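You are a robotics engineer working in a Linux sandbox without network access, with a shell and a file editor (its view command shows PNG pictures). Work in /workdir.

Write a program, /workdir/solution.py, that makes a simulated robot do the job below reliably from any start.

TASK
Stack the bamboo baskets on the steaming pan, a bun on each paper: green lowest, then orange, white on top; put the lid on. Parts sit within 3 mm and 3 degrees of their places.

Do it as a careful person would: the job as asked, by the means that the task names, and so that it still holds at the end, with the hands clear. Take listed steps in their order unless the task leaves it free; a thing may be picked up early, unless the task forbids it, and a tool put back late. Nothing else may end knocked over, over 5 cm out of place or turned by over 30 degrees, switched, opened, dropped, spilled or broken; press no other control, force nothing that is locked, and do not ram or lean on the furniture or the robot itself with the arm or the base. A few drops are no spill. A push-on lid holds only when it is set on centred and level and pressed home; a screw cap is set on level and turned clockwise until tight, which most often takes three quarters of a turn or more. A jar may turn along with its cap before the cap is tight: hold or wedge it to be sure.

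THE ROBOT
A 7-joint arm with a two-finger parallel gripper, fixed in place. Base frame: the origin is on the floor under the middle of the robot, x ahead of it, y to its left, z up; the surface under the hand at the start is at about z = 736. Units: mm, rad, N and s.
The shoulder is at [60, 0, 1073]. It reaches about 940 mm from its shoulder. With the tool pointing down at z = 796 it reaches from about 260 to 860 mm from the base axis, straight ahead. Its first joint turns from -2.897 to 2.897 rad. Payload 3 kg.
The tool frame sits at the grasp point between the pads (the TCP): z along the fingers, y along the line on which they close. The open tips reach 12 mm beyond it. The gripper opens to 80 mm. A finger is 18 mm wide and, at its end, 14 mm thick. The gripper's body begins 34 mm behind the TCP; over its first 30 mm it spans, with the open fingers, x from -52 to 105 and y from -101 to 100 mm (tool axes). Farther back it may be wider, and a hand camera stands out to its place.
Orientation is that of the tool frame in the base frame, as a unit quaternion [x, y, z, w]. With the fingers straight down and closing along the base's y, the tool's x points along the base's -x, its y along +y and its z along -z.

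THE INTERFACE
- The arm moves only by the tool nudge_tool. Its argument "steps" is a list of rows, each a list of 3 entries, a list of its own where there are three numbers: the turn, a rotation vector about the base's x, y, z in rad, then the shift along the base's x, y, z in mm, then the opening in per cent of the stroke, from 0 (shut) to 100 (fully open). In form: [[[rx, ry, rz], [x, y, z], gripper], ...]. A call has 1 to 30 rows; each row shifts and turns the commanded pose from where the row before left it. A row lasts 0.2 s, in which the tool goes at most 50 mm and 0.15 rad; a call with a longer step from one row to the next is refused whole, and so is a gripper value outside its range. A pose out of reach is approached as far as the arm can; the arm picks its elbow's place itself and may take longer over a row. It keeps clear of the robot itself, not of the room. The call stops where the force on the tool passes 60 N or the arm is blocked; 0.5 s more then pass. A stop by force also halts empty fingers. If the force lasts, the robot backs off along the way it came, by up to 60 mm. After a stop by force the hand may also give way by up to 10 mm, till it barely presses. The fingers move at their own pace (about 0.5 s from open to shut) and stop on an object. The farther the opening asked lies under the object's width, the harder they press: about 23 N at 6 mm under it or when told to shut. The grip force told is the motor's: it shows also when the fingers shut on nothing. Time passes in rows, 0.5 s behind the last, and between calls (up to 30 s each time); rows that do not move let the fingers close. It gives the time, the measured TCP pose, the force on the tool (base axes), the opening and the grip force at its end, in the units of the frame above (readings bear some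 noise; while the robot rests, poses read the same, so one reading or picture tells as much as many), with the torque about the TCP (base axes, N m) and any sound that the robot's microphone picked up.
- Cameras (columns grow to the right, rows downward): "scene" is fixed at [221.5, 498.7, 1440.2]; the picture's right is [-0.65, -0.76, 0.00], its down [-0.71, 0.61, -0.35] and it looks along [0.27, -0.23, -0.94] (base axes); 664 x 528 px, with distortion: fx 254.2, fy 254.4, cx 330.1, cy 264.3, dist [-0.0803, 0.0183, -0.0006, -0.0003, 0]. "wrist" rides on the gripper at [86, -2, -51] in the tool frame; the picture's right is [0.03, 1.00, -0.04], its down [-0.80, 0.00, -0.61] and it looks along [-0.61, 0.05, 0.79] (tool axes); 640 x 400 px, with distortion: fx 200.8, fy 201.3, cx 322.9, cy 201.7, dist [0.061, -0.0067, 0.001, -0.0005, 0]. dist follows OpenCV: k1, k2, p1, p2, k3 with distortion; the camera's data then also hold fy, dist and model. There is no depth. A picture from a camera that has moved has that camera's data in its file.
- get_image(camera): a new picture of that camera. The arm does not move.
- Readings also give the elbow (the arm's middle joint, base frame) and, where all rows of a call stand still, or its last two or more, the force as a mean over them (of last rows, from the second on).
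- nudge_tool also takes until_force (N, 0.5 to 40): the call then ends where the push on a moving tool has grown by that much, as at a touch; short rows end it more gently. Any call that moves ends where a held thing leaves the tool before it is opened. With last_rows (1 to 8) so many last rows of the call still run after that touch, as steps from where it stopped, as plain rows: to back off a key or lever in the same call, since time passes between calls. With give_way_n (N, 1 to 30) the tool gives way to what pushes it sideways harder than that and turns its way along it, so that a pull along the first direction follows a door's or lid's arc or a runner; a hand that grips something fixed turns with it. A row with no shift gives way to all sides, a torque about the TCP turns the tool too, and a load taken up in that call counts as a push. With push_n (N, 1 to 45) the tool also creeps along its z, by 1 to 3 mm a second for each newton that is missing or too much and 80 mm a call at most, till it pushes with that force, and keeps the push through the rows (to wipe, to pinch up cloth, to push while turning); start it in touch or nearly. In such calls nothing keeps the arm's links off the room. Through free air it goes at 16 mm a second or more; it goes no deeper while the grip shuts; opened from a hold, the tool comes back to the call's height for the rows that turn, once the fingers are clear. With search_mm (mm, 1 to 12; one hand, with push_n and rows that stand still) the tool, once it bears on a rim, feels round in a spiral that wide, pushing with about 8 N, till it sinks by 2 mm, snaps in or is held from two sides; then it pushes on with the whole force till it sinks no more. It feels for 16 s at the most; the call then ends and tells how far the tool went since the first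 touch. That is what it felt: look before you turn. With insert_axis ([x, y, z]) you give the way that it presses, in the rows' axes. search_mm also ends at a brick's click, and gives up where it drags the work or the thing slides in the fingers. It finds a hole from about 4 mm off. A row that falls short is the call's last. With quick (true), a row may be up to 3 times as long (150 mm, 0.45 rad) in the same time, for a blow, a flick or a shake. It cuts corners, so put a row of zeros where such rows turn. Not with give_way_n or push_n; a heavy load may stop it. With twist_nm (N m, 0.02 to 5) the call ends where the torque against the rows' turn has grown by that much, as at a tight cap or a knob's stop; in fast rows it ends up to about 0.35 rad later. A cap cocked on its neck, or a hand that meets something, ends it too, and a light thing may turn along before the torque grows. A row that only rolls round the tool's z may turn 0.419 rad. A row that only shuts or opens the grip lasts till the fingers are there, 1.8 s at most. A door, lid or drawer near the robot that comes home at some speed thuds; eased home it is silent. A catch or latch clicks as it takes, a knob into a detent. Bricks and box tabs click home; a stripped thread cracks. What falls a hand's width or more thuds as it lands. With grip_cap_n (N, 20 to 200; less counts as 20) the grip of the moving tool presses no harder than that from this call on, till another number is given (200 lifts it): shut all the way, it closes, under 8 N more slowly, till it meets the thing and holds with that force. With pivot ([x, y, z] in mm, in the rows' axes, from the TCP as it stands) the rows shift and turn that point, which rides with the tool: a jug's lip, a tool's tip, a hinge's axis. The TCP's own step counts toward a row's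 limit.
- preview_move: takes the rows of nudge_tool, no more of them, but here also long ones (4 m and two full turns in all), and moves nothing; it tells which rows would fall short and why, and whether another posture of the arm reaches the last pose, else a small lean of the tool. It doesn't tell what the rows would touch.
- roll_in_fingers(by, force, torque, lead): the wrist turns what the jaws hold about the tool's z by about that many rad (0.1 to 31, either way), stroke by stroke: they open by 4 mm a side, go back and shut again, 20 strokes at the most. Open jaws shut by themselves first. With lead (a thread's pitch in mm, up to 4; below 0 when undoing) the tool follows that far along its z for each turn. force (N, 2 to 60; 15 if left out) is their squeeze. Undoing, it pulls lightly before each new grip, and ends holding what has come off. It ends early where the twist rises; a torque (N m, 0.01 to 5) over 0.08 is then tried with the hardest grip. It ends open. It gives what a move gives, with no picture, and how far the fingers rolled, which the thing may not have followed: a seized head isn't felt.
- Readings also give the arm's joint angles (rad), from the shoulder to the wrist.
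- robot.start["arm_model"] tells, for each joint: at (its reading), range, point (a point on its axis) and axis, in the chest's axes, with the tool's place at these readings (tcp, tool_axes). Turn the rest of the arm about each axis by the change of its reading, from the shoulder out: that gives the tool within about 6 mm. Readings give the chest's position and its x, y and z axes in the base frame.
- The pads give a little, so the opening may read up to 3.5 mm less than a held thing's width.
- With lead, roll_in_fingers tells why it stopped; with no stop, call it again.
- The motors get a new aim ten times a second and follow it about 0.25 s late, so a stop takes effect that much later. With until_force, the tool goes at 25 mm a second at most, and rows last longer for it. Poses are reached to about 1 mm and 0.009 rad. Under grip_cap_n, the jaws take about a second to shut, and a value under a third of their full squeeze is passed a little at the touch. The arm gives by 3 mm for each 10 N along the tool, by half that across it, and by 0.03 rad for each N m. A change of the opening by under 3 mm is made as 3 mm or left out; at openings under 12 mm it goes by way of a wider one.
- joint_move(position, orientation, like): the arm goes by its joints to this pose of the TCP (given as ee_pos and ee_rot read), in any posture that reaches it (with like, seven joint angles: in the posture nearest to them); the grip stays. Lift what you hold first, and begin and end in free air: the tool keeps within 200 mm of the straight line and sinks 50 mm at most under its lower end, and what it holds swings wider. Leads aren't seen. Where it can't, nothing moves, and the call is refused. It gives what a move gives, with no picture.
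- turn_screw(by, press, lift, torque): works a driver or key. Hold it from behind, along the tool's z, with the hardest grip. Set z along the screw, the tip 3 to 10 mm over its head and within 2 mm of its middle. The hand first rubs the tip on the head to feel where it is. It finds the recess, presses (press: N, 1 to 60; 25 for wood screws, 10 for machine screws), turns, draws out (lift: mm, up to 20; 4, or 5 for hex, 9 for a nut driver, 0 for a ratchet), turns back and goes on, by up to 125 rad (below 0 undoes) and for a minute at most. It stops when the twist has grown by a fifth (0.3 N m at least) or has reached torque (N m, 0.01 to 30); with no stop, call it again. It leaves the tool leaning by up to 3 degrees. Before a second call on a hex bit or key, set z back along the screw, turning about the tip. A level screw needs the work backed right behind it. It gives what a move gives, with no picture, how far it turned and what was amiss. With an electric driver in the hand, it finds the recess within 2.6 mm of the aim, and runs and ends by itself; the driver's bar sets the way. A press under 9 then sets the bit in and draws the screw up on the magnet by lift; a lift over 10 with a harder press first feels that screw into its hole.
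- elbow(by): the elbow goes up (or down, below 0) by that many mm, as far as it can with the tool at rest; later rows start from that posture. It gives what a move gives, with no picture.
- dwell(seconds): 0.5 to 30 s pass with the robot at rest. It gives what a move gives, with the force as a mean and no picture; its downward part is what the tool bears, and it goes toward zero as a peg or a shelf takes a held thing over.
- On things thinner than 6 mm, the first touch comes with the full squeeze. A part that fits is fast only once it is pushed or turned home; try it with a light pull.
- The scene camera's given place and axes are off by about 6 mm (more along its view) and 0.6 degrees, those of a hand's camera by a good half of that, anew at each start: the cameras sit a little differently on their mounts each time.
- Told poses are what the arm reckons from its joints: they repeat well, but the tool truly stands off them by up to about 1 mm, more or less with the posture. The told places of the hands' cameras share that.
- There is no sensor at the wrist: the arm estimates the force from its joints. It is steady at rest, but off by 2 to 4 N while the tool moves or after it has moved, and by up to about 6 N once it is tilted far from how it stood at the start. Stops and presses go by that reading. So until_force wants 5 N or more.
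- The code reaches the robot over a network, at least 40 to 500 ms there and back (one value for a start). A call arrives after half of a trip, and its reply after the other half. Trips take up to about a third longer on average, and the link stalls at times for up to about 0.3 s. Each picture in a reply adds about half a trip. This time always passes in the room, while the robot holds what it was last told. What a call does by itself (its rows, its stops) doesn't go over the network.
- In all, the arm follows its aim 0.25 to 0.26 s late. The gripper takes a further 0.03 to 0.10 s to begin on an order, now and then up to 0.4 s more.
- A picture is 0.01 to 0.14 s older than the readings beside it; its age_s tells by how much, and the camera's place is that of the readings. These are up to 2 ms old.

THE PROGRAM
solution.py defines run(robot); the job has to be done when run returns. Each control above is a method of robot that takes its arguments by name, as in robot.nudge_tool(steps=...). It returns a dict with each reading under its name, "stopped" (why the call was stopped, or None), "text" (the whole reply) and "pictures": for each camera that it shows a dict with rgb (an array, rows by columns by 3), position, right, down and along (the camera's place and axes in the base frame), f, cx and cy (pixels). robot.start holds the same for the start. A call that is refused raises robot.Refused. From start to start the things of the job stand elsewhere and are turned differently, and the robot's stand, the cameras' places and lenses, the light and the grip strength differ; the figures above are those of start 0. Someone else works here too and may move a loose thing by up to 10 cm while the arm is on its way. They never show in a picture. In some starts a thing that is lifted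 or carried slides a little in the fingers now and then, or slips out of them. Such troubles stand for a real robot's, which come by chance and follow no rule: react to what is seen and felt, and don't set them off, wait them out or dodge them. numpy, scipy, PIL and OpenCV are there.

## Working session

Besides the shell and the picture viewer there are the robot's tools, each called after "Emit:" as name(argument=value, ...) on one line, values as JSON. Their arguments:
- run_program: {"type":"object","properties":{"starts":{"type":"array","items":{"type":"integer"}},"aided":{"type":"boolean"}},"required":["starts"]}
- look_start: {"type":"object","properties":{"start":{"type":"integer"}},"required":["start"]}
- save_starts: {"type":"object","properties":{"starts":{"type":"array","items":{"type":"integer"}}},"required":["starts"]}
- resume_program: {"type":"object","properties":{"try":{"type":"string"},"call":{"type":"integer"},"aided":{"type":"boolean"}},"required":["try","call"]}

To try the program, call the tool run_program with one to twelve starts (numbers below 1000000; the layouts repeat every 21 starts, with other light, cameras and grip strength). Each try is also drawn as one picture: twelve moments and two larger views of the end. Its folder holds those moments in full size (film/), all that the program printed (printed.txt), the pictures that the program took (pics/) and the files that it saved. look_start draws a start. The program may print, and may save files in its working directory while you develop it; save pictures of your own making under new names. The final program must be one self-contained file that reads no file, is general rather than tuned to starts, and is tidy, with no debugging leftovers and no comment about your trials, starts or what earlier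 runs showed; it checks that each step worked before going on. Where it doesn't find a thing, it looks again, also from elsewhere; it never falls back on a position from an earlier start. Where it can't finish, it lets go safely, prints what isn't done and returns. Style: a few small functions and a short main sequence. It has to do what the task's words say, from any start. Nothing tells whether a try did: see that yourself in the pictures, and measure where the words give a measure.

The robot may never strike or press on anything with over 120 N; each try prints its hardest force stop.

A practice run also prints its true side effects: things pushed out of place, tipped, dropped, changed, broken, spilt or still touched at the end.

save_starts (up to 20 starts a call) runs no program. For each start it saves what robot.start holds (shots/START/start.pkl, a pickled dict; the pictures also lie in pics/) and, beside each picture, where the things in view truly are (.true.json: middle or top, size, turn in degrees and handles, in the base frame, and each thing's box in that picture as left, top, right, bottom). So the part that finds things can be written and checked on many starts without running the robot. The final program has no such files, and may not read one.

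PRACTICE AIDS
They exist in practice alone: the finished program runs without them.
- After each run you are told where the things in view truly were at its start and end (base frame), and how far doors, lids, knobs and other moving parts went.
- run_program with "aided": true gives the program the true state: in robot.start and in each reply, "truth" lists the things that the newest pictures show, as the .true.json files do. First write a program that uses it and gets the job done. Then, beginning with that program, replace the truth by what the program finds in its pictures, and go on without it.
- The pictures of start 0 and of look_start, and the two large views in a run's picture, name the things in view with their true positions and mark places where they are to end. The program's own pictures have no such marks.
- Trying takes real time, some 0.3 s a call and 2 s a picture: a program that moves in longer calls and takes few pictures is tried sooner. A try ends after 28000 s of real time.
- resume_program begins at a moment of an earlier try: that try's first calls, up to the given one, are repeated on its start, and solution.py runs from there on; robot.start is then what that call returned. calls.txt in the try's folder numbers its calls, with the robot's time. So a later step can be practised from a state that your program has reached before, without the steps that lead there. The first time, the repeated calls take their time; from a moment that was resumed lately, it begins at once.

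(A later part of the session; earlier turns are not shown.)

Emit:
run_program(starts=[15,47,50,51,53,54,55,59,61,62], aided=true)

```text
start 15: the program ran to its end; ended at 727 s after 344 calls; force stops 0; side effects: none; picture: runs/014_start15/film.png
truly, at the start (base frame, mm): steaming pan middle [517.0, 381.0, 774.0], turned -28.0 degrees; small bamboo basket middle [356.0, 546.0, 768.0], turned -37.0 degrees; frozen green bun middle [730.0, 205.0, 762.0], turned -112.0 degrees; frozen green bun middle [772.0, 276.0, 762.0], turned 109.0 degrees; frozen green bun middle [691.0, 165.0, 762.0], turned 139.0 degrees; small bamboo basket middle [458.0, 754.0, 768.0], turned -92.0 degrees; frozen orange bun middle [713.0, 277.0, 762.0], turned 146.0 degrees; frozen orange bun middle [639.0, 223.0, 762.0], turned 96.0 degrees; frozen orange bun middle [830.0, 199.0, 762.0], turned -37.0 degrees; small bamboo basket middle [113.0, 570.0, 768.0], turned -46.0 degrees; frozen white bun middle [787.0, 148.0, 762.0], turned 85.0 degrees; frozen white bun middle [745.0, 93.0, 762.0], turned 13.0 degrees; frozen white bun middle [818.0, 250.0, 762.0], turned 82.0 degrees; woven basket lid middle [658.0, 564.0, 770.0], turned -27.0 degrees
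truly, at the end (base frame, mm): steaming pan middle [518.0, 381.0, 774.0], turned -28.0 degrees; small bamboo basket middle [517.0, 381.0, 865.0], turned -27.0 degrees; small bamboo basket middle [519.0, 382.0, 823.0], turned -148.0 degrees; small bamboo basket middle [517.0, 382.0, 908.0], turned -146.0 degrees; woven basket lid middle [517.0, 380.0, 952.0], turned -93.0 degrees
Trying again: the basket slipped out of the fingers.
The steamer is stacked, filled and covered.

start 47: the program ran to its end; ended at 517 s after 203 calls; force stops 0; side effects: none; picture: runs/014_start47/film.png
truly, at the start (base frame, mm): steaming pan middle [544.0, 393.0, 763.0], turned -15.0 degrees; small bamboo basket middle [288.0, 414.0, 756.0], turned 33.0 degrees; frozen green bun middle [686.0, 203.0, 751.0], turned 101.0 degrees; frozen green bun middle [697.0, 77.0, 751.0], turned -106.0 degrees; frozen green bun middle [635.0, 127.0, 751.0], turned -136.0 degrees; small bamboo basket middle [665.0, 606.0, 756.0], turned -148.0 degrees; frozen orange bun middle [591.0, 156.0, 751.0], turned -110.0 degrees; frozen orange bun middle [631.0, 198.0, 751.0], turned -162.0 degrees; frozen orange bun middle [715.0, 244.0, 751.0], turned 112.0 degrees; small bamboo basket middle [103.0, 592.0, 756.0], turned -35.0 degrees; frozen white bun middle [745.0, 206.0, 751.0], turned 102.0 degrees; frozen white bun middle [722.0, 143.0, 751.0], turned 85.0 degrees; frozen white bun middle [673.0, 270.0, 751.0], turned -17.0 degrees; woven basket lid middle [345.0, 696.0, 758.0], turned -24.0 degrees
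truly, at the end (base frame, mm): steaming pan middle [545.0, 395.0, 763.0], turned -14.0 degrees; small bamboo basket middle [145.0, 615.0, 799.0], turned 68.0 degrees; frozen green bun middle [578.0, 405.0, 814.0], turned 81.0 degrees; frozen green bun middle [521.0, 419.0, 814.0], turned -52.0 degrees; frozen green bun middle [535.0, 362.0, 814.0], turned -76.0 degrees; small bamboo basket middle [544.0, 396.0, 811.0], turned 166.0 degrees; frozen orange bun middle [591.0, 156.0, 751.0], turned -110.0 degrees; frozen orange bun middle [631.0, 198.0, 751.0], turned -162.0 degrees; frozen orange bun middle [715.0, 244.0, 751.0], turned 112.0 degrees; small bamboo basket middle [113.0, 591.0, 756.0], turned -37.0 degrees; frozen white bun middle [745.0, 206.0, 751.0], turned 102.0 degrees; frozen white bun middle [722.0, 143.0, 751.0], turned 85.0 degrees; frozen white bun middle [673.0, 270.0, 751.0], turned -17.0 degrees; woven basket lid middle [345.0, 696.0, 758.0], turned -24.0 degrees
Trying again: the basket is not where it was.
Trying again: the bun is not where it was.
Stopped, as no basket was found. Not done: the basket for the orange buns, the orange buns, the basket for the white buns, the white buns, the lid.

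start 50: the program ran to its end; ended at 742 s after 287 calls; force stops 0; side effects: none; picture: runs/014_start50/film.png
truly, at the start (base frame, mm): steaming pan middle [507.0, -122.0, 765.0], turned -91.0 degrees; small bamboo basket middle [674.0, -121.0, 758.0], turned 150.0 degrees; frozen green bun middle [444.0, -466.0, 753.0], turned -26.0 degrees; frozen green bun middle [494.0, -426.0, 753.0], turned 127.0 degrees; frozen green bun middle [461.0, -367.0, 753.0], turned -86.0 degrees; small bamboo basket middle [486.0, 114.0, 758.0], turned -13.0 degrees; frozen orange bun middle [396.0, -422.0, 753.0], turned -42.0 degrees; frozen orange bun middle [544.0, -342.0, 753.0], turned 23.0 degrees; frozen orange bun middle [520.0, -491.0, 753.0], turned 72.0 degrees; small bamboo basket middle [651.0, 348.0, 758.0], turned -179.0 degrees; frozen white bun middle [578.0, -382.0, 753.0], turned 75.0 degrees; frozen white bun middle [452.0, -322.0, 753.0], turned -137.0 degrees; frozen white bun middle [548.0, -430.0, 753.0], turned -170.0 degrees; woven basket lid middle [854.0, 113.0, 761.0], turned -95.0 degrees; soup bun tray middle [494.0, -413.0, 740.0], turned -123.0 degrees
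truly, at the end (base frame, mm): steaming pan middle [507.0, -122.0, 765.0], turned -91.0 degrees; small bamboo basket middle [506.0, -122.0, 895.0], turned 150.0 degrees; small bamboo basket middle [506.0, -121.0, 854.0], turned -90.0 degrees; small bamboo basket middle [507.0, -122.0, 812.0], turned 149.0 degrees; woven basket lid middle [505.0, -122.0, 938.0], turned -106.0 degrees
Trying again: the bun is not where it was.
The steamer is stacked, filled and covered.

start 51: the program ran to its end; ended at 744 s after 312 calls; force stops 0; side effects: none; picture: runs/014_start51/film.png
truly, at the start (base frame, mm): steaming pan middle [646.0, -64.0, 774.0], turned -171.0 degrees; small bamboo basket middle [569.0, 127.0, 767.0], turned -76.0 degrees; frozen green bun middle [654.0, -360.0, 761.0], turned 2.0 degrees; frozen green bun middle [612.0, -256.0, 761.0], turned 114.0 degrees; frozen green bun middle [734.0, -239.0, 761.0], turned -97.0 degrees; small bamboo basket middle [846.0, 246.0, 767.0], turned 13.0 degrees; frozen orange bun middle [591.0, -301.0, 761.0], turned -98.0 degrees; frozen orange bun middle [718.0, -359.0, 761.0], turned 94.0 degrees; frozen orange bun middle [583.0, -378.0, 761.0], turned 148.0 degrees; small bamboo basket middle [618.0, 388.0, 767.0], turned -31.0 degrees; frozen white bun middle [660.0, -295.0, 761.0], turned -63.0 degrees; frozen white bun middle [729.0, -296.0, 761.0], turned 2.0 degrees; frozen white bun middle [670.0, -240.0, 761.0], turned -32.0 degrees; woven basket lid middle [905.0, -32.0, 770.0], turned -89.0 degrees; soup bun tray middle [663.0, -304.0, 748.0], turned -90.0 degrees
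truly, at the end (base frame, mm): steaming pan middle [646.0, -64.0, 774.0], turned -171.0 degrees; small bamboo basket middle [646.0, -63.0, 870.0], turned -112.0 degrees; small bamboo basket middle [646.0, -63.0, 826.0], turned 9.0 degrees; small bamboo basket middle [647.0, -64.0, 914.0], turned -112.0 degrees; woven basket lid middle [646.0, -64.0, 961.0], turned -161.0 degrees
The steamer is stacked, filled and covered.

start 53: the program ran to its end; ended at 714 s after 284 calls; force stops 0; side effects: none; picture: runs/014_start53/film.png
truly, at the start (base frame, mm): steaming pan middle [488.0, 411.0, 764.0], turned -37.0 degrees; small bamboo basket middle [395.0, 725.0, 757.0], turned -43.0 degrees; frozen green bun middle [671.0, 286.0, 752.0], turned 52.0 degrees; frozen green bun middle [706.0, 158.0, 752.0], turned -131.0 degrees; frozen green bun middle [759.0, 191.0, 752.0], turned -2.0 degrees; small bamboo basket middle [604.0, 592.0, 757.0], turned -44.0 degrees; frozen orange bun middle [642.0, 96.0, 752.0], turned 64.0 degrees; frozen orange bun middle [767.0, 137.0, 752.0], turned -57.0 degrees; frozen orange bun middle [734.0, 257.0, 752.0], turned -32.0 degrees; small bamboo basket middle [206.0, 636.0, 757.0], turned 27.0 degrees; frozen white bun middle [637.0, 185.0, 752.0], turned 12.0 degrees; frozen white bun middle [624.0, 235.0, 752.0], turned -164.0 degrees; frozen white bun middle [703.0, 210.0, 752.0], turned 112.0 degrees; woven basket lid middle [302.0, 492.0, 759.0], turned -75.0 degrees; soup bun tray middle [690.0, 203.0, 740.0], turned -77.0 degrees
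truly, at the end (base frame, mm): steaming pan middle [488.0, 411.0, 764.0], turned -37.0 degrees; small bamboo basket middle [488.0, 411.0, 852.0], turned -156.0 degrees; small bamboo basket middle [488.0, 411.0, 811.0], turned -37.0 degrees; small bamboo basket middle [488.0, 411.0, 893.0], turned -36.0 degrees; woven basket lid middle [487.0, 410.0, 936.0], turned -99.0 degrees
The steamer is stacked, filled and covered.

start 54: the program ran to its end; ended at 640 s after 289 calls; force stops 0; side effects: none; picture: runs/014_start54/film.png
truly, at the start (base frame, mm): steaming pan middle [443.0, 459.0, 771.0], turned -106.0 degrees; small bamboo basket middle [241.0, 561.0, 764.0], turned -48.0 degrees; frozen green bun middle [635.0, 366.0, 758.0], turned 153.0 degrees; frozen green bun middle [680.0, 285.0, 758.0], turned -103.0 degrees; frozen green bun middle [702.0, 352.0, 758.0], turned 113.0 degrees; small bamboo basket middle [369.0, 752.0, 764.0], turned -18.0 degrees; frozen orange bun middle [742.0, 265.0, 758.0], turned -77.0 degrees; frozen orange bun middle [754.0, 340.0, 758.0], turned -60.0 degrees; frozen orange bun middle [792.0, 372.0, 758.0], turned -47.0 degrees; small bamboo basket middle [595.0, 694.0, 764.0], turned -42.0 degrees; frozen white bun middle [613.0, 321.0, 758.0], turned -47.0 degrees; frozen white bun middle [703.0, 426.0, 758.0], turned 168.0 degrees; frozen white bun middle [634.0, 423.0, 758.0], turned -131.0 degrees; woven basket lid middle [86.0, 647.0, 766.0], turned -41.0 degrees
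truly, at the end (base frame, mm): steaming pan middle [443.0, 459.0, 771.0], turned -106.0 degrees; small bamboo basket middle [444.0, 459.0, 911.0], turned -44.0 degrees; small bamboo basket middle [443.0, 460.0, 867.0], turned -45.0 degrees; small bamboo basket middle [444.0, 459.0, 822.0], turned -166.0 degrees; woven basket lid middle [443.0, 458.0, 958.0], turned -76.0 degrees
The steamer is stacked, filled and covered.

start 55: the program ran to its end; ended at 681 s after 297 calls; force stops 0; side effects: none; picture: runs/014_start55/film.png
truly, at the start (base frame, mm): steaming pan middle [573.0, 264.0, 767.0], turned -41.0 degrees; small bamboo basket middle [445.0, 413.0, 760.0], turned 140.0 degrees; frozen green bun middle [816.0, 119.0, 753.0], turned 82.0 degrees; frozen green bun middle [777.0, 177.0, 753.0], turned 165.0 degrees; frozen green bun middle [799.0, 31.0, 753.0], turned 94.0 degrees; small bamboo basket middle [740.0, 482.0, 760.0], turned -56.0 degrees; frozen orange bun middle [690.0, 36.0, 753.0], turned -154.0 degrees; frozen orange bun middle [760.0, 95.0, 753.0], turned 36.0 degrees; frozen orange bun middle [753.0, -30.0, 753.0], turned 78.0 degrees; small bamboo basket middle [263.0, 522.0, 760.0], turned 49.0 degrees; frozen white bun middle [857.0, 75.0, 753.0], turned 135.0 degrees; frozen white bun middle [708.0, 102.0, 753.0], turned 120.0 degrees; frozen white bun middle [641.0, 64.0, 753.0], turned -20.0 degrees; woven basket lid middle [574.0, 642.0, 762.0], turned -37.0 degrees
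truly, at the end (base frame, mm): steaming pan middle [573.0, 264.0, 767.0], turned -41.0 degrees; small bamboo basket middle [574.0, 264.0, 914.0], turned 79.0 degrees; small bamboo basket middle [573.0, 265.0, 821.0], turned -41.0 degrees; small bamboo basket middle [574.0, 264.0, 867.0], turned -41.0 degrees; woven basket lid middle [573.0, 263.0, 963.0], turned -37.0 degrees
Trying again: the fingers missed the bun.
The steamer is stacked, filled and covered.

start 59: the program ran to its end; ended at 677 s after 284 calls; force stops 0; side effects: none; picture: runs/014_start59/film.png
truly, at the start (base frame, mm): steaming pan middle [533.0, -349.0, 761.0], turned -138.0 degrees; small bamboo basket middle [645.0, -172.0, 755.0], turned -112.0 degrees; frozen green bun middle [435.0, -578.0, 749.0], turned -34.0 degrees; frozen green bun middle [497.0, -611.0, 749.0], turned 18.0 degrees; frozen green bun middle [452.0, -669.0, 749.0], turned 15.0 degrees; small bamboo basket middle [858.0, -260.0, 755.0], turned -114.0 degrees; frozen orange bun middle [408.0, -699.0, 749.0], turned -93.0 degrees; frozen orange bun middle [331.0, -655.0, 749.0], turned 140.0 degrees; frozen orange bun middle [361.0, -517.0, 749.0], turned -135.0 degrees; small bamboo basket middle [649.0, 72.0, 755.0], turned -45.0 degrees; frozen white bun middle [272.0, -627.0, 749.0], turned -29.0 degrees; frozen white bun middle [388.0, -628.0, 749.0], turned -35.0 degrees; frozen white bun middle [347.0, -579.0, 749.0], turned -48.0 degrees; woven basket lid middle [756.0, -410.0, 757.0], turned -141.0 degrees
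truly, at the end (base frame, mm): steaming pan middle [533.0, -349.0, 761.0], turned -138.0 degrees; small bamboo basket middle [534.0, -349.0, 851.0], turned -138.0 degrees; small bamboo basket middle [533.0, -348.0, 892.0], turned -138.0 degrees; small bamboo basket middle [533.0, -349.0, 809.0], turned -138.0 degrees; woven basket lid middle [532.0, -348.0, 936.0], turned 161.0 degrees
Trying again: the bun is not where it was.
The steamer is stacked, filled and covered.

start 61: the program ran to its end; ended at 644 s after 280 calls; force stops 0; side effects: none; picture: runs/014_start61/film.png
truly, at the start (base frame, mm): steaming pan middle [555.0, -88.0, 774.0], turned -59.0 degrees; small bamboo basket middle [839.0, -24.0, 767.0], turned -103.0 degrees; frozen green bun middle [645.0, -369.0, 761.0], turned -139.0 degrees; frozen green bun middle [629.0, -262.0, 761.0], turned -169.0 degrees; frozen green bun middle [687.0, -270.0, 761.0], turned 129.0 degrees; small bamboo basket middle [801.0, 210.0, 767.0], turned -11.0 degrees; frozen orange bun middle [565.0, -359.0, 761.0], turned 117.0 degrees; frozen orange bun middle [665.0, -418.0, 761.0], turned 28.0 degrees; frozen orange bun middle [708.0, -333.0, 761.0], turned -115.0 degrees; small bamboo basket middle [574.0, 284.0, 767.0], turned -72.0 degrees; frozen white bun middle [709.0, -388.0, 761.0], turned 109.0 degrees; frozen white bun middle [581.0, -405.0, 761.0], turned 112.0 degrees; frozen white bun middle [572.0, -306.0, 761.0], turned 60.0 degrees; woven basket lid middle [544.0, 117.0, 769.0], turned 58.0 degrees
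truly, at the end (base frame, mm): steaming pan middle [555.0, -88.0, 774.0], turned -59.0 degrees; small bamboo basket middle [557.0, -86.0, 868.0], turned -119.0 degrees; small bamboo basket middle [557.0, -87.0, 824.0], turned -118.0 degrees; small bamboo basket middle [556.0, -87.0, 911.0], turned -118.0 degrees; woven basket lid middle [556.0, -87.0, 957.0], turned 49.0 degrees
The steamer is stacked, filled and covered.

start 62: the program ran to its end; ended at 588 s after 274 calls; force stops 0; side effects: none; picture: runs/014_start62/film.png
truly, at the start (base frame, mm): steaming pan middle [482.0, 457.0, 779.0], turned -63.0 degrees; small bamboo basket middle [259.0, 485.0, 772.0], turned 133.0 degrees; frozen green bun middle [663.0, 318.0, 766.0], turned 139.0 degrees; frozen green bun middle [779.0, 279.0, 766.0], turned 125.0 degrees; frozen green bun middle [614.0, 291.0, 766.0], turned 130.0 degrees; small bamboo basket middle [384.0, 827.0, 772.0], turned 80.0 degrees; frozen orange bun middle [685.0, 387.0, 766.0], turned 20.0 degrees; frozen orange bun middle [726.0, 294.0, 766.0], turned -12.0 degrees; frozen orange bun middle [797.0, 342.0, 766.0], turned 79.0 degrees; small bamboo basket middle [178.0, 674.0, 772.0], turned -51.0 degrees; frozen white bun middle [658.0, 231.0, 766.0], turned 109.0 degrees; frozen white bun middle [744.0, 374.0, 766.0], turned 172.0 degrees; frozen white bun middle [738.0, 187.0, 766.0], turned -121.0 degrees; woven basket lid middle [547.0, 678.0, 774.0], turned -36.0 degrees; soup bun tray middle [710.0, 299.0, 752.0], turned -26.0 degrees
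truly, at the end (base frame, mm): steaming pan middle [482.0, 457.0, 779.0], turned -63.0 degrees; small bamboo basket middle [483.0, 458.0, 921.0], turned 57.0 degrees; small bamboo basket middle [482.0, 457.0, 831.0], turned -63.0 degrees; small bamboo basket middle [481.0, 457.0, 876.0], turned -64.0 degrees; woven basket lid middle [483.0, 457.0, 969.0], turned -109.0 degrees
The steamer is stacked, filled and covered.
```

```bash
cd /workdir && ls && ls runs* | tail -30 && python3 dev/sum.py 014 | tail -80
```

```text
dev
pics
runs
shots
solution.py
start0
010_start18
010_start19
010_start5
010_start8
010_start9
011_start9
012_start14
012_start15
012_start16
012_start9
013_start15
013_start42
013_start43
013_start44
013_start45
013_start46
013_start48
013_start49
013_start52
013_start9
014_start15
014_start47
014_start50
014_start51
014_start53
014_start54
014_start55
014_start59
014_start61
014_start62
014_start15 bgggbbooobbbwwwl | b0.8 b2.5! b0.5 b2.1! b1.1 l0.5
      g1.3 g0.9 g0.8 dyaw-0 | o0.8 o0.8 o1.9 dyaw0 | w0.1 w0.6 w0.5 dyaw0
014_start47 bbbggggg | b1.1
      g1.1 g1.9 g1.0 dyaw-0
014_start50 bggggbooobwwwl | b1.3 b0.4 b0.4 l0.7
      g1.1 g1.5 g1.6 dyaw1 | o1.9 o0.3 o0.9 dyaw0 | w1.0 w0.3 w1.0 dyaw0
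014_start51 bgggbooobwwwl | b1.4 b1.0 b1.2 l1.2
      g0.3 g1.2 g2.2 dyaw-1 | o0.9 o0.1 o0.6 dyaw-0 | w1.6 w1.4 w0.1 dyaw-0
014_start53 bgggbooobwwwwl | b0.9 b0.9 b0.6 l0.8
      g2.2 g0.7 g1.2 dyaw-0 | o0.7 o1.2 o0.3 dyaw-0 | w1.7 w0.8 w0.7 dyaw0
014_start54 bgggboooobwwwl | b0.6 b1.5 b1.6 l0.2
      g0.9 g0.3 g0.3 dyaw0 | o1.0 o0.6 o0.6 dyaw0 | w1.1 w0.8 w1.4 dyaw-0
014_start55 bgggboooobwwwl | b1.0 b0.9 b1.2 l0.4
      g1.3 g0.7 g0.6 dyaw-1 | o0.3 o1.9 o1.6 dyaw-0 | w1.0 w1.1 w0.4 dyaw0
014_start59 bggggbooobwwwl | b0.6 b0.6 b0.9 l0.8
      g0.6 g1.3 g0.7 dyaw-1 | o0.6 o0.7 o2.3 dyaw-0 | w0.7 w1.3 w0.6 dyaw-0
014_start61 bgggbooobwwwl | b1.2 b0.6 b0.9 l0.6
      g0.8 g1.9 g0.5 dyaw-1 | o1.1 o0.9 o1.2 dyaw-0 | w1.9 w1.3 w0.7 dyaw-1
014_start62 bgggbooobwwwl | b0.5 b1.4 b1.5 l0.8
      g0.2 g1.5 g1.0 dyaw-1 | o0.9 o0.6 o1.5 dyaw-0 | w1.2 w0.1 w2.3 dyaw-0
```

```bash
cd /workdir && cat dev/act.py
```

```text
# ---------------------------------------------------------------- moving

SHOULDER = np.array([60.0, 0.0, 1073.0])
DOWN = np.diag([-1.0, 1.0, -1.0])
STILL = (np.zeros(3), np.zeros(3))
MID_TWIST, MAX_STRETCH, WRIST_RADIUS = 0.95, 714, 58
YAWS = np.radians(np.arange(0, 360, 10))
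PITCHES = (0, 0.1, -0.1, 0.2, -0.2, 0.3, -0.3, 0.45, 0.6, 0.75, 0.9)
Grip = namedtuple("Grip", "points standoffs rolls width spare force")  # where, how wide and how hard to take a thing
GRIPS = {
    "basket": Grip([(0, 70, 38), (0, -70, 38)], [0], [0], 9, 20, 40),
    "lid": Grip([(0, 0, 46)], [0], [0], 24, 24, 40),
    "bun": Grip([(0, 0, BUN_MIDDLE)], [6, 8, 10, 12], [0, -0.15, 0.15], 36, 8, 20),
}
TOLERANCE = 1.8  # how far off its place a part may be seen; the rest of the 3 mm is left for errors of sight


class Setback(Exception):
    """A step went wrong, but may be tried again."""


class Stuck(Exception):
    """The job can't be carried on."""


def bearing(points):
    return np.arctan2(points[..., 1] - SHOULDER[1], points[..., 0] - SHOULDER[0])


def around_robot(radius, angle, height):
    return SHOULDER * [1, 1, 0] + np.asarray(radius)[..., None] * heading(angle) + np.multiply.outer(height, UP)


def attitude(yaw, pitch=0.0, roll=0.0):
    """The axes of a tool that points about down; a pitch over zero raises the camera."""
    angles = np.stack(np.broadcast_arrays(yaw, pitch, roll), -1)
    return Rotation.from_euler("ZYX", angles.reshape(-1, 3)).as_matrix().reshape(*angles.shape, 3) @ DOWN


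def twist(pos, rot):
    """How far the wrist is turned from having the camera on the robot's side."""
    yaw = np.arctan2(-rot[..., 1, 0], -rot[..., 0, 0])
    return (yaw - bearing(pos) - MID_TWIST + np.pi) % (2 * np.pi) - np.pi + MID_TWIST


def polar(pos, rot):
    """A pose as its radius, bearing, height, twist, pitch and roll."""
    lean = Rotation.from_matrix(rot @ DOWN).as_euler("ZYX")[1:]
    return np.r_[apart(pos, SHOULDER), bearing(pos), pos[2], twist(pos, rot), lean]


def stretch(pos, rot):
    """The distance from the shoulder to the wrist."""
    reach = np.einsum("...i,...ij->...j", pos - SHOULDER, rot)
    return np.hypot(reach[..., 2] - 207, apart(reach, 0) - 88)


def in_reach(pos, rot):
    return pos - 1.1 * np.maximum(stretch(pos, rot) - MAX_STRETCH, 0)[..., None] * heading(bearing(pos))


def box_points(box, counts=(2, 2, 2)):
    return np.array(list(itertools.product(*map(np.linspace, *box, counts))))


def wrist_balls(pos, rot):
    """The middles of balls that enclose the wrist and the forearm, which bulges to the left."""
    axis, back = rot[:, 2], SHOULDER + 100 * UP - pos
    left = np.cross(axis, back) / norm(np.cross(axis, back))
    wrist = pos - 207 * axis + 88 * np.cross(left, axis)
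    forearm = (SHOULDER - wrist) / norm(SHOULDER - wrist)
    balls = np.array([[-20, 0], [30, 0], [75, 0], [30, 90], [80, 90], [0, 180], [60, 180], [0, 270]])
    return wrist + balls @ [left, forearm]


def merit(pos, rot, boxes, obstacles):
    """How good a pose is: mainly the room in mm that the hand has there, less what it strains the arm."""
    span, off_middle = stretch(pos, rot), abs(twist(pos, rot) - MID_TWIST)
    if not 260 < span < MAX_STRETCH or off_middle > (2.8 if span < 650 else 2.5):
        return -np.inf
    local = rot.T @ (obstacles - pos).T
    beyond = np.maximum(boxes[:, 0, :, None] - local, local - boxes[:, 1, :, None])
    gaps = (norm(np.maximum(beyond, 0), axis=1) + np.minimum(beyond.max(1), 0)).min(1, initial=99)
    wrist_gap = cdist(wrist_balls(pos, rot), obstacles).min(initial=999) - WRIST_RADIUS
    room = min(gaps[:-len(HAND)].min(), gaps[-len(HAND):].min() / 2, wrist_gap / 3)
    return 6 * (1 - np.exp(-room / 4)) - max(span - 695, 0) / 15 - 0.05 * off_middle ** 2


class Arm:
    """The arm with its gripper, its camera and what it holds."""

    def __init__(self, robot):
        self.robot, self.readings = robot, robot.start
        self.opening, self.mount, self.gains = 80.0, np.zeros(6), 1.0
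        self.load = None  # the thing held, in tool axes

    @property
    def pos(self):
        return np.array(self.readings["ee_pos"], float)

    @property
    def rot(self):
        return Rotation.from_quat(self.readings["ee_rot"]).as_matrix()

    def send(self, moves, **options):
        rows = [[list(spin), list(shift), self.opening / 0.8] for spin, shift in moves]
        for first in range(0, len(rows), 30):
            self.readings = self.robot.nudge_tool(steps=rows[first:first + 30], **options)
            lost = "left the tool" in str(self.readings["stopped"])
            if self.load and (lost or self.readings["width"] < 0.4 * GRIPS[self.load.kind].width):
                kind, self.load, self.opening = self.load.kind, None, 40
                raise Setback(f"the {kind} slipped out of the fingers")
            if self.readings["stopped"]:
                return

    def follow(self, poses, step=45, **options):
        moves = []
        for (pos, rot), (next_pos, next_rot) in zip([(self.pos, self.rot), *poses], poses):
            spin, shift = Rotation.from_matrix(next_rot @ rot.T).as_rotvec(), next_pos - pos
            count = int(max(norm(shift) / step, norm(spin) / 0.14)) + 1
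            moves += [(spin / count, shift / count)] * count
        self.send(moves + [STILL] * 2, **options)

    def lower(self, pos, rot, step=5):
        """Lines up over a pose and feels its way down to it; gives how far off it the tool ends."""
        self.follow([(np.r_[pos[:2], self.pos[2]], rot), (pos, rot)], step, until_force=7)
        return norm(self.pos - pos)

    def rise(self, by):
        self.follow([(in_reach(self.pos + by * UP, self.rot), self.rot)], by / 3)

    def unwind(self):
        """Changes to the plain posture, with the elbow up and the shoulder facing the tool."""
        self.readings = self.robot.elbow(by=300)
        with suppress(self.robot.Refused):
            self.readings = self.robot.joint_move(position=self.readings["ee_pos"], orientation=self.readings["ee_rot"],
                                                  like=[bearing(self.pos), 0, 0, 1.9, 0, 1.2, -MID_TWIST])

    def grip(self, opening, **options):
        self.opening, self.load = min(opening, 80.0), None
        self.send([STILL], **options)
        return self.readings["width"]

    def set_down(self, pos, rot, leeway):
        """Lowers the held thing to a pose and lets go, unless it touches more than leeway above; tells which."""
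        if self.lower(pos + 9 * UP, rot) < 3:
            self.lower(pos - 1.5 * UP, rot, 2)
        if norm(self.pos - pos) > leeway:
            return False
        pos = np.r_[pos[:2], self.pos[2] + 1]
        for _ in range(5):
            if apart(self.held().pos, pos + rot @ self.load.pos) > 0.55:
                self.follow([(pos, rot)])
        self.grip(self.readings["width"] + 0.6 * GRIPS[self.load.kind].spare)
        self.rise(45)
        return True

    def hold(self, thing):
        self.load = thing.carried(-self.rot.T @ self.pos, self.rot.T)

    def held(self):
        return self.load.carried(self.pos, self.rot)

    def pose_for(self, place, spin):
        """The tool's pose that has the held thing in this place, turned by spin about its axis."""
        rot = turn(spin * UP) @ place.rot @ self.load.rot.T
        return place.pos - rot @ self.load.pos, rot

    def view(self):
        picture = self.robot.get_image(camera="wrist")["pictures"]["wrist"]
        boxes = np.maximum(hand_boxes(self.readings["width"])[:2 * len(FINGER) + 1], [-999, -999, -60])
        return View(picture, self.mount, self.gains).without([box_points(box) @ self.rot.T + self.pos for box in boxes])


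# ---------------------------------------------------------------- the job

class Job:
    """What is known of the table, and the steps of the work."""

    def __init__(self, robot):
        self.arm = Arm(robot)
        self.table, self.scale = ROUGH_TABLE, 1.0
        self.stack, self.buns, self.loose = [], [], []  # from the pan up; in the top basket; on the table
        self.leaflet, self.tray_rim = np.empty((2, 0, 3))
        self.bad_grips = []
        self.taken_at = None

    def obstacles(self, near, reach, but=None):
        things = [thing for thing in self.stack + self.buns + self.loose if thing is not but]
        points = np.concatenate([self.leaflet, self.tray_rim, *(thing.surface() for thing in things)])[::2]
        return points[apart(points, near) < reach]

    def safe_heights(self, path, rots):
        """How high the tool has to be at each pose to pass over everything, with what it holds."""
        relief = np.full((300, 300), self.table + 55 * self.scale)
        points = self.obstacles(SHOULDER, 1400)
        np.maximum.at(relief, tuple((points[:, :2] / 10 + 150).astype(int).T), points[:, 2])
        parts = [box_points(box, (3, 7, 3)) for box in hand_boxes(80)]
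        hand = np.concatenate(parts + ([self.arm.load.surface()] if self.arm.load else [])) @ rots.transpose(0, 2, 1)
        balls = np.array([wrist_balls(pos, rot) - pos for pos, rot in zip(path, rots)])
        hand = np.concatenate([hand, balls - WRIST_RADIUS * UP], axis=1)
        x, y, _ = ((hand + path[:, None]) / 10 + 150).astype(int).T
        return (ndimage.maximum_filter(relief, 7)[x, y].T - hand[..., 2]).max(1) + 18

    def travel(self, pos, rot):
        """Goes to a pose; first unwinds the arm, high over the table, if its shoulder has turned away."""
        angle = bearing(self.arm.pos)
        if not self.arm.load and abs(self.arm.readings["joint angles"][0] - angle) > 1.5:
            self.swing(around_robot(550, angle, self.table + 420), attitude(angle + MID_TWIST))
            self.arm.unwind()
        self.swing(pos, rot)

    def swing(self, pos, rot):
        """Swings round the base to a pose, or to as far above it as is safe."""
        start, end = polar(self.arm.pos, self.arm.rot), polar(pos, rot)
        count = 2 + int(norm((end - start) / [35, 0.05, 45, 0.12, 0.12, 0.12]))
        radius, angle, height, wrist, pitch, roll = np.linspace(start, end, count).T
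        if self.arm.load:
            height[1:-1] = height.min()
        rots = attitude(angle + wrist, pitch, roll)
        path = in_reach(around_robot(radius, angle, height), rots)
        height = np.maximum(height, self.safe_heights(path, rots))
        path[:, 2] = np.minimum(np.maximum.accumulate(height), np.maximum.accumulate(height[::-1])[::-1])
        self.arm.follow(list(zip(in_reach(path, rots), rots)))
        if self.arm.readings["stopped"]:
            raise Setback(f"the arm was stopped: {self.arm.readings['stopped']}")

    def look(self, point, distance=200, wrist=1.3, pitch=0.35):
        """A view of a point; at the usual pitch it is from straight above."""
        rot = attitude(bearing(point) + wrist, pitch)
        self.travel(point - rot @ (distance * np.array([-0.38, 0, 0.925]) + [88, 0, -52]), rot)
        view = self.arm.view()
        return view.without([self.arm.held().surface()]) if self.arm.load else view

    def sweep(self, angle):
        """Views of the whole table, beginning at this bearing."""
        for radius, wrist in ((700, 1.3), (430, 1.3), (720, 2.4), (520, -0.6)):
            for offset in (-0.5, 0, 0.5, 1, -1):
                yield self.look(around_robot(radius, np.clip(angle + offset, -2.5, 2.5), self.table), 340, wrist, 0.2)

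    def find_pan(self):
        scene = View(self.arm.robot.start["pictures"]["scene"])
        others = (self.look(around_robot(480, angle, self.table), 420, 0, 0) for angle in (0, 0.8, 1.6, -0.8, -1.6))
        for view in itertools.chain([scene], others):
            found = see_pan(view, around_robot(300, 0, self.table + PLATE_HEIGHT), 850, 1.5)
            if found:
                yield found[0]

    def calibrate(self):
        """Measures the camera's mounting, the table's height and the kit's scale on the pan's holes."""
        for pan in self.find_pan():
            sightings = []
            for pose in [(330, -1.2, 0), (200, -1.2, 0.3), (210, 0, -0.4), (320, 0, 0.3), (170, 0, 0.2),
                         (210, 1.3, -0.3), (190, 2.7, 0), (300, 1.3, 0.35), (170, 1.3, 0.35)]:
                view = self.look(pan.at(PLATE_HEIGHT * UP), *pose)
                found = see_pan(view, pan.at(PLATE_HEIGHT * UP), 190, 0.5)
                if found:
                    pan = found[0]
                    sightings = [s for s in sightings if apart(s[1].pos, pan.pos) < 30] + [(view, *found)]
            if len(sightings) >= 6:
                mount, pan, misfit = fit_mount(sightings)
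                if misfit < 0.6:
                    self.arm.mount, self.arm.gains = mount, white_balance(sightings)
                    self.stack, self.table, self.scale = [pan], pan.pos[2], pan.scale
                    return
        raise Stuck("the steaming pan was not found")

    def find_leaflet(self):
        """Places the leaflet that stands behind the work, so that the hand can keep off it."""
        pan, views = self.stack[0].pos, []
        rot = attitude(bearing(pan), -0.45)
        for side in (120, 40, -40, -120):
            self.travel(around_robot(apart(pan, SHOULDER), bearing(pan), self.table + 330) + side * rot[:, 1], rot)
            views.append(self.arm.view())
        points = np.reshape([p for pair in zip(views, views[1:]) for p in stereo_points(*pair)], (-1, 3))
        self.leaflet = board_through(points[(apart(points, pan) < 750) & (points[:, 2] > self.table + 70)], self.table)

    def note(self, view):
        """Brings the list of loose things up to date; gives those that the view shows."""
        view = view.without([thing.surface() for thing in self.stack] + [self.leaflet] * bool(len(self.leaflet)))
        below, tray = np.r_[view.pos[:2], self.table], TRAY_FLOOR * self.scale
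        half = min(1.7 * (view.pos[2] - self.table), 420)
        guesses = see_bamboo(view, below, half, self.scale)
        for bun in see_buns(view, below + tray * UP, half, self.scale):
            sight = (bun.pos - view.pos) / (view.pos[2] - bun.pos[2])
            guesses.append(replace(bun, pos=bun.pos + tray * sight * is_on_table(view, bun)))
        seen = distinct([new for new in guesses if new.kind == "bun" or new.support > SURE
                         or any(old.kind == new.kind and apart(old.pos, new.pos) < 4 for old in self.loose)])
        self.loose = seen + [old for old in self.loose if not any(old.overlaps(new) for new in seen)
                             and not (norm(old.pos - view.pos) < 280 and view.shows(old.surface()).all())]
        return seen

    def survey(self):
        self.calibrate()
        self.find_leaflet()
        for view in itertools.islice(self.sweep(bearing(self.stack[0].pos)), 3):
            self.note(view)

    def find(self, kind, colour=""):
        """A loose thing of this kind, just seen from close by; searches the table if need be."""
        def wanted(things):
            return [thing for thing in things if (thing.kind, thing.colour) == (kind, colour)]

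        def appeal(thing):
            others = [other.pos for other in self.loose + self.stack if other is not thing]
            return thing.support > SURE, apart(others, thing.pos).min()

        search = self.sweep(bearing(self.stack[0].pos))
        for wrist in [1.3, 2.3, 0.3] * 14:
            if wanted(self.loose):
                guess = max(wanted(self.loose), key=appeal)
                view = self.look(guess.at(20 * UP), 190 if kind == "bun" else 230, wrist)
                for thing in wanted(self.note(view)):
                    if thing.overlaps(guess) and (kind != "bun" or thing.support > PLEATED):
                        self.tray_rim = see_tray_rim(view, thing) if kind == "bun" else np.empty((0, 3))
                        return thing
                self.loose = [thing for thing in self.loose if not (wanted([thing]) and thing.overlaps(guess))]
            elif view := next(search, None):
                self.note(view)
        raise Stuck(f"no {(colour + ' ' + kind).strip()} was found")

    def see_top(self, view):
        """The top of the stack as a view shows it, or None. Takes note if the whole stack has been moved."""
        top = self.stack[-1]
        if top.kind == "pan":
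            found = see_pan(view, top.at(PLATE_HEIGHT * UP), 190, 0.5)
            new = found and replace(top, pos=np.r_[found[0].pos[:2], self.table], rot=found[0].rot)
        else:
            new = fit([view.without([bun.surface() for bun in self.buns])], top, 5)
            if new.support < PLAUSIBLE:
                new = next((t for t in see_bamboo(view, top.pos, 40, self.scale) if t.kind == top.kind), None)
        if new and apart(new.pos, top.pos) > 5:
            spin = new.rot @ top.rot.T
            for things in (self.stack, self.buns):
                things[:] = [thing.carried(new.pos - spin @ top.pos, spin) for thing in things]
        return new

    def off_axis(self, thing):
        return (thing.pos - self.stack[0].pos) * [1, 1, 0]

    def seat(self, kind):
        """Where the next basket or the lid belongs; baskets are turned so that the wrist reaches all papers."""
        top = self.stack[-1]
        if top.kind == "basket":
            return Thing(kind, top.at(BASKET_PITCH * UP) - 0.6 * self.off_axis(top), self.scale, top.rot)
        handy = heading(bearing(top.pos) + MID_TWIST + np.pi / 2)
        rot = max((top.rot @ turn(a * UP) for a in YAWS[::6]), key=lambda rot: rot[:, 0] @ handy)
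        return Thing(kind, top.at(PLATE_HEIGHT * UP), self.scale, rot)

    def plan_grip(self, thing, place):
        """The merit, the offset from the thing and the tool's axes of the best grip for taking it to a place."""
        grip = GRIPS[thing.kind]
        wide, narrow = (hand_boxes(grip.width * self.scale + share * grip.spare) for share in (1, 0.5))
        here, there = (self.obstacles(t.pos, 420, thing) for t in (thing, place))
        best = (-np.inf, None, None)
        fingers = np.concatenate([box_points(box) for box in wide[:-len(HAND)]])
        for pitch, roll, middle, standoff in itertools.product(PITCHES, grip.rolls, grip.points, grip.standoffs):
            lean = attitude(0, pitch, roll)
            point = self.scale * (middle - standoff * lean[:, 2])
            cost = 2 * abs(pitch) + 4 * abs(roll) + 0.15 * (standoff - grip.standoffs[0])
            if (fingers @ lean[2] + point[2]).min() < 2 or 12 - cost < best[0]:
                continue
            poses = [(turn(yaw * UP) @ point, rot) for yaw, rot in zip(YAWS, attitude(YAWS, pitch, roll))]
            at_place = max(merit(place.pos + offset, rot, narrow, there) for offset, rot in poses)
            for offset, rot in poses:
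                failures = sum(norm(thing.pos + offset - p) < 15 and norm(rot - r) < 0.5 for p, r in self.bad_grips)
                value = merit(thing.pos + offset, rot, wide, here) + at_place - cost - 2 * failures
                if value > best[0]:
                    best = (value, offset, rot)
        return best

    def pick(self, thing, place):
        value, offset, rot = self.plan_grip(thing, place)
        if value < -10:
            raise Stuck(f"the hand can't get at the {thing.kind}")
        grip = GRIPS[thing.kind]
        self.arm.opening = grip.width * self.scale + grip.spare
        self.travel(thing.pos + offset + 40 * UP, rot)
        self.bad_grips.append((thing.pos + offset, rot))
        if self.arm.pos[2] > thing.pos[2] + offset[2] + 80 and self.arm.lower(thing.pos + offset + 50 * UP, rot) > 3:
            raise Setback(f"the hand met something above the {thing.kind}")
        seen = fit_bun(self.arm.view(), thing) if thing.kind == "bun" else fit([self.arm.view()], thing, 4)
        if seen.support < PLAUSIBLE or apart(seen.pos, thing.pos) > 5:
            raise Setback(f"the {thing.kind} is not where it was")
        seen = seen if thing.kind == "bun" else thing
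        if self.arm.lower(seen.pos + offset, rot) > 2.5:
            raise Setback(f"the hand met something beside the {thing.kind}")
        self.taken_at = (self.arm.pos, self.arm.rot)
        if abs(self.arm.grip(0, grip_cap_n=grip.force) - grip.width * self.scale) > 4:
            self.arm.grip(grip.width * self.scale + grip.spare)
            raise Setback(f"the fingers missed the {thing.kind}")
        self.bad_grips.pop()
        self.arm.hold(replace(seen, pos=seen.pos + rot[:, 1] * (rot[:, 1] @ (self.arm.pos - offset - seen.pos))))
        self.loose, self.buns = ([t for t in things if t is not thing] for things in (self.loose, self.buns))
        self.arm.rise(12)

    def put(self, pos, rot, leeway):
        self.travel(pos, rot)
        return self.arm.set_down(pos, rot, leeway)

    def handiest(self, place, turns):
        """The turn about its axis at which the held thing is best put in a place."""
        grip = GRIPS[place.kind]
        boxes, obstacles = hand_boxes(grip.width * self.scale + grip.spare / 2), self.obstacles(place.pos, 420)
        return max(turns, key=lambda spin: merit(*self.arm.pose_for(place, spin), boxes, obstacles))

    def aim_at_seat(self, kind):
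        """The tool's pose that seats the held basket or lid, after a look at it and the stack from beside."""
        spin = self.handiest(self.seat(kind), YAWS[::12] if kind == "basket" else YAWS)
        for far in (0, 1, 2):
            pos, rot = self.arm.pose_for(self.seat(kind), spin)
            side = np.sign(self.arm.load.pos[1] if kind == "basket" else rot[:, 1] @ (self.arm.pos - pos))
            self.travel(pos + side * (165 + 50 * far) * rot[:, 1] + (35 + 70 * far) * UP, rot)
            view = self.arm.view()
            held = fit([view], self.arm.held(), 10, free=True)
            if held.support > PLAUSIBLE:
                self.arm.hold(held)
            if self.see_top(view.without([self.arm.held().surface()])):
                return self.arm.pose_for(self.seat(kind), spin)
        raise Setback("the stack is not where it was")

    def on_top(self, kind):
        """The basket or lid that lies on the stack and is not yet part of it, or None."""
        seat = self.seat(kind)
        view = self.look(seat.at(30 * UP))
        guesses = [seat] + [t for t in see_bamboo(view, seat.pos, 40, self.scale) if t.kind == kind]
        for thing in distinct([fit([view], guess, 10, free=True) for guess in guesses]):
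            if thing.pos[2] > seat.pos[2] - 20 and (kind != "lid" or is_woven(view, thing)):
                return self.check_from_sides(view, thing)
        top = self.see_top(view)
        if top and top.kind == "pan":
            self.stack = [top]
        return None

    def check_from_sides(self, view, thing):
        """Places the thing on top anew with two slanting views, and with them the pan, which may have shifted."""
        sides = [self.look(thing.pos - 25 * UP, 270, wrist, -0.3) for wrist in (2.2, -0.6)]
        baskets = np.concatenate([basket.surface() for basket in self.stack[1:] + [thing]])
        pan = fit([side.without([baskets]) for side in sides], self.stack[0], 5)
        if pan.support > SURE:
            self.stack[0] = pan
        return fit([view, *sides], thing, 5, free=True)

    def is_seated(self, thing):
        gap = thing.at(circle(70, 0, 24))[:, 2].max() - self.seat(thing.kind).pos[2]
        return thing.support > SURE and gap < 3 and norm(self.off_axis(thing)) < TOLERANCE

    def try_stacking(self, kind):
        """One round of putting a basket or the lid on the stack; tells whether it was found seated there."""
        if not self.arm.load:
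            thing = self.on_top(kind)
            if thing and self.is_seated(thing):
                self.stack, self.buns = self.stack + [thing.levelled(self.seat(kind).pos[2])], []
                return True
            self.pick(thing or self.find(kind), self.seat(kind))
        if not any(self.put(*self.aim_at_seat(kind), leeway) for leeway in (4, 15)):
            raise Setback(f"the {kind} met something above its seat")
        return False

    def inspect_basket(self):
        """Places the top basket and its buns anew; looks from another side if one of them doesn't show."""
        expected = len(self.buns)
        for wrist, distance in ((1.3, 170), (0.3, 170), (1.3, 300), (2.3, 170)):
            middle = self.stack[-1].at(FLOOR_HEIGHT * UP)
            view = self.look(middle, distance, wrist)
            buns = see_buns(view, middle, 70, self.scale)
            self.buns = [bun for bun in buns if apart(bun.pos, middle) < 60 and bun.support > SURE]
            top = self.see_top(view)
            if top and apart(top.pos, middle) < 5:
                self.stack[-1] = top
                if len(self.buns) >= expected:
                    return
        if not top:
            raise Stuck("the stack was not found again")

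    def set_bun(self, place):
        """Puts the held bun down in the top basket."""
        top = self.stack[-1]
        pos, rot = self.arm.pose_for(place, self.handiest(place, YAWS))
        self.travel(pos, rot)
        seen = self.see_top(self.arm.view().without([self.arm.held().surface()]))
        if not seen or apart(seen.pos, top.pos) > 4:
            raise Setback("the stack is not where it was")
        if not self.arm.set_down(pos, rot, 15):
            raise Setback("the bun met something above its paper")
        self.buns.append(place)

    def try_filling(self, colour):
        """One round of filling the top basket; tells whether a bun was found on each paper."""
        self.inspect_basket()
        if any(bun.colour != colour for bun in self.buns):
            raise Setback(f"a bun in the basket doesn't look {colour}")
        papers = self.stack[-1].at(PAPERS) - self.off_axis(self.stack[-1]) / 3
        strays = [bun for bun in self.buns if apart(papers, bun.pos).min() > TOLERANCE]
        if len(self.buns) == len(papers) and not strays:
            return True
        stray = strays[0] if strays and not self.arm.load else None
        free = [paper for paper in papers if all(apart(paper, bun.pos) > 25 for bun in self.buns if bun is not stray)]
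        if not free:
            raise Setback("no paper is free")
        place = Thing("bun", min(free, key=lambda paper: apart(paper, stray.pos)) if stray else free[0], self.scale)
        if not self.arm.load:
            self.pick(stray or self.find("bun", colour), place)
        self.set_bun(place)
        return False

    def repeat(self, step, argument, rounds):
        for _ in range(rounds):
            try:
                if step(argument):
                    return
            except Setback as setback:
                print(f"Trying again: {setback}.")
        raise Stuck("too many tries failed")

    def withdraw(self):
        """Puts back whatever is still held and takes the hand clear."""
        for _ in range(3):
            with suppress(Setback):
                if self.arm.load:
                    self.put(*self.taken_at, np.inf)
                return self.arm.rise(80)


def run(robot):
    job = Job(robot)
    to_do = []
    for colour in LAYERS:
        to_do.append((f"the basket for the {colour} buns", job.try_stacking, "basket", 8))
        to_do.append((f"the {colour} buns", job.try_filling, colour, 16))
    to_do.append(("the lid", job.try_stacking, "lid", 8))
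    try:
        job.survey()
        while to_do:
            job.repeat(*to_do[0][1:])
            to_do.pop(0)
        print("The steamer is stacked, filled and covered.")
    except (Stuck, Setback, robot.Refused) as trouble:
        print(f"Stopped, as {trouble}. Not done: {', '.join(step[0] for step in to_do)}.")
    job.withdraw()
```

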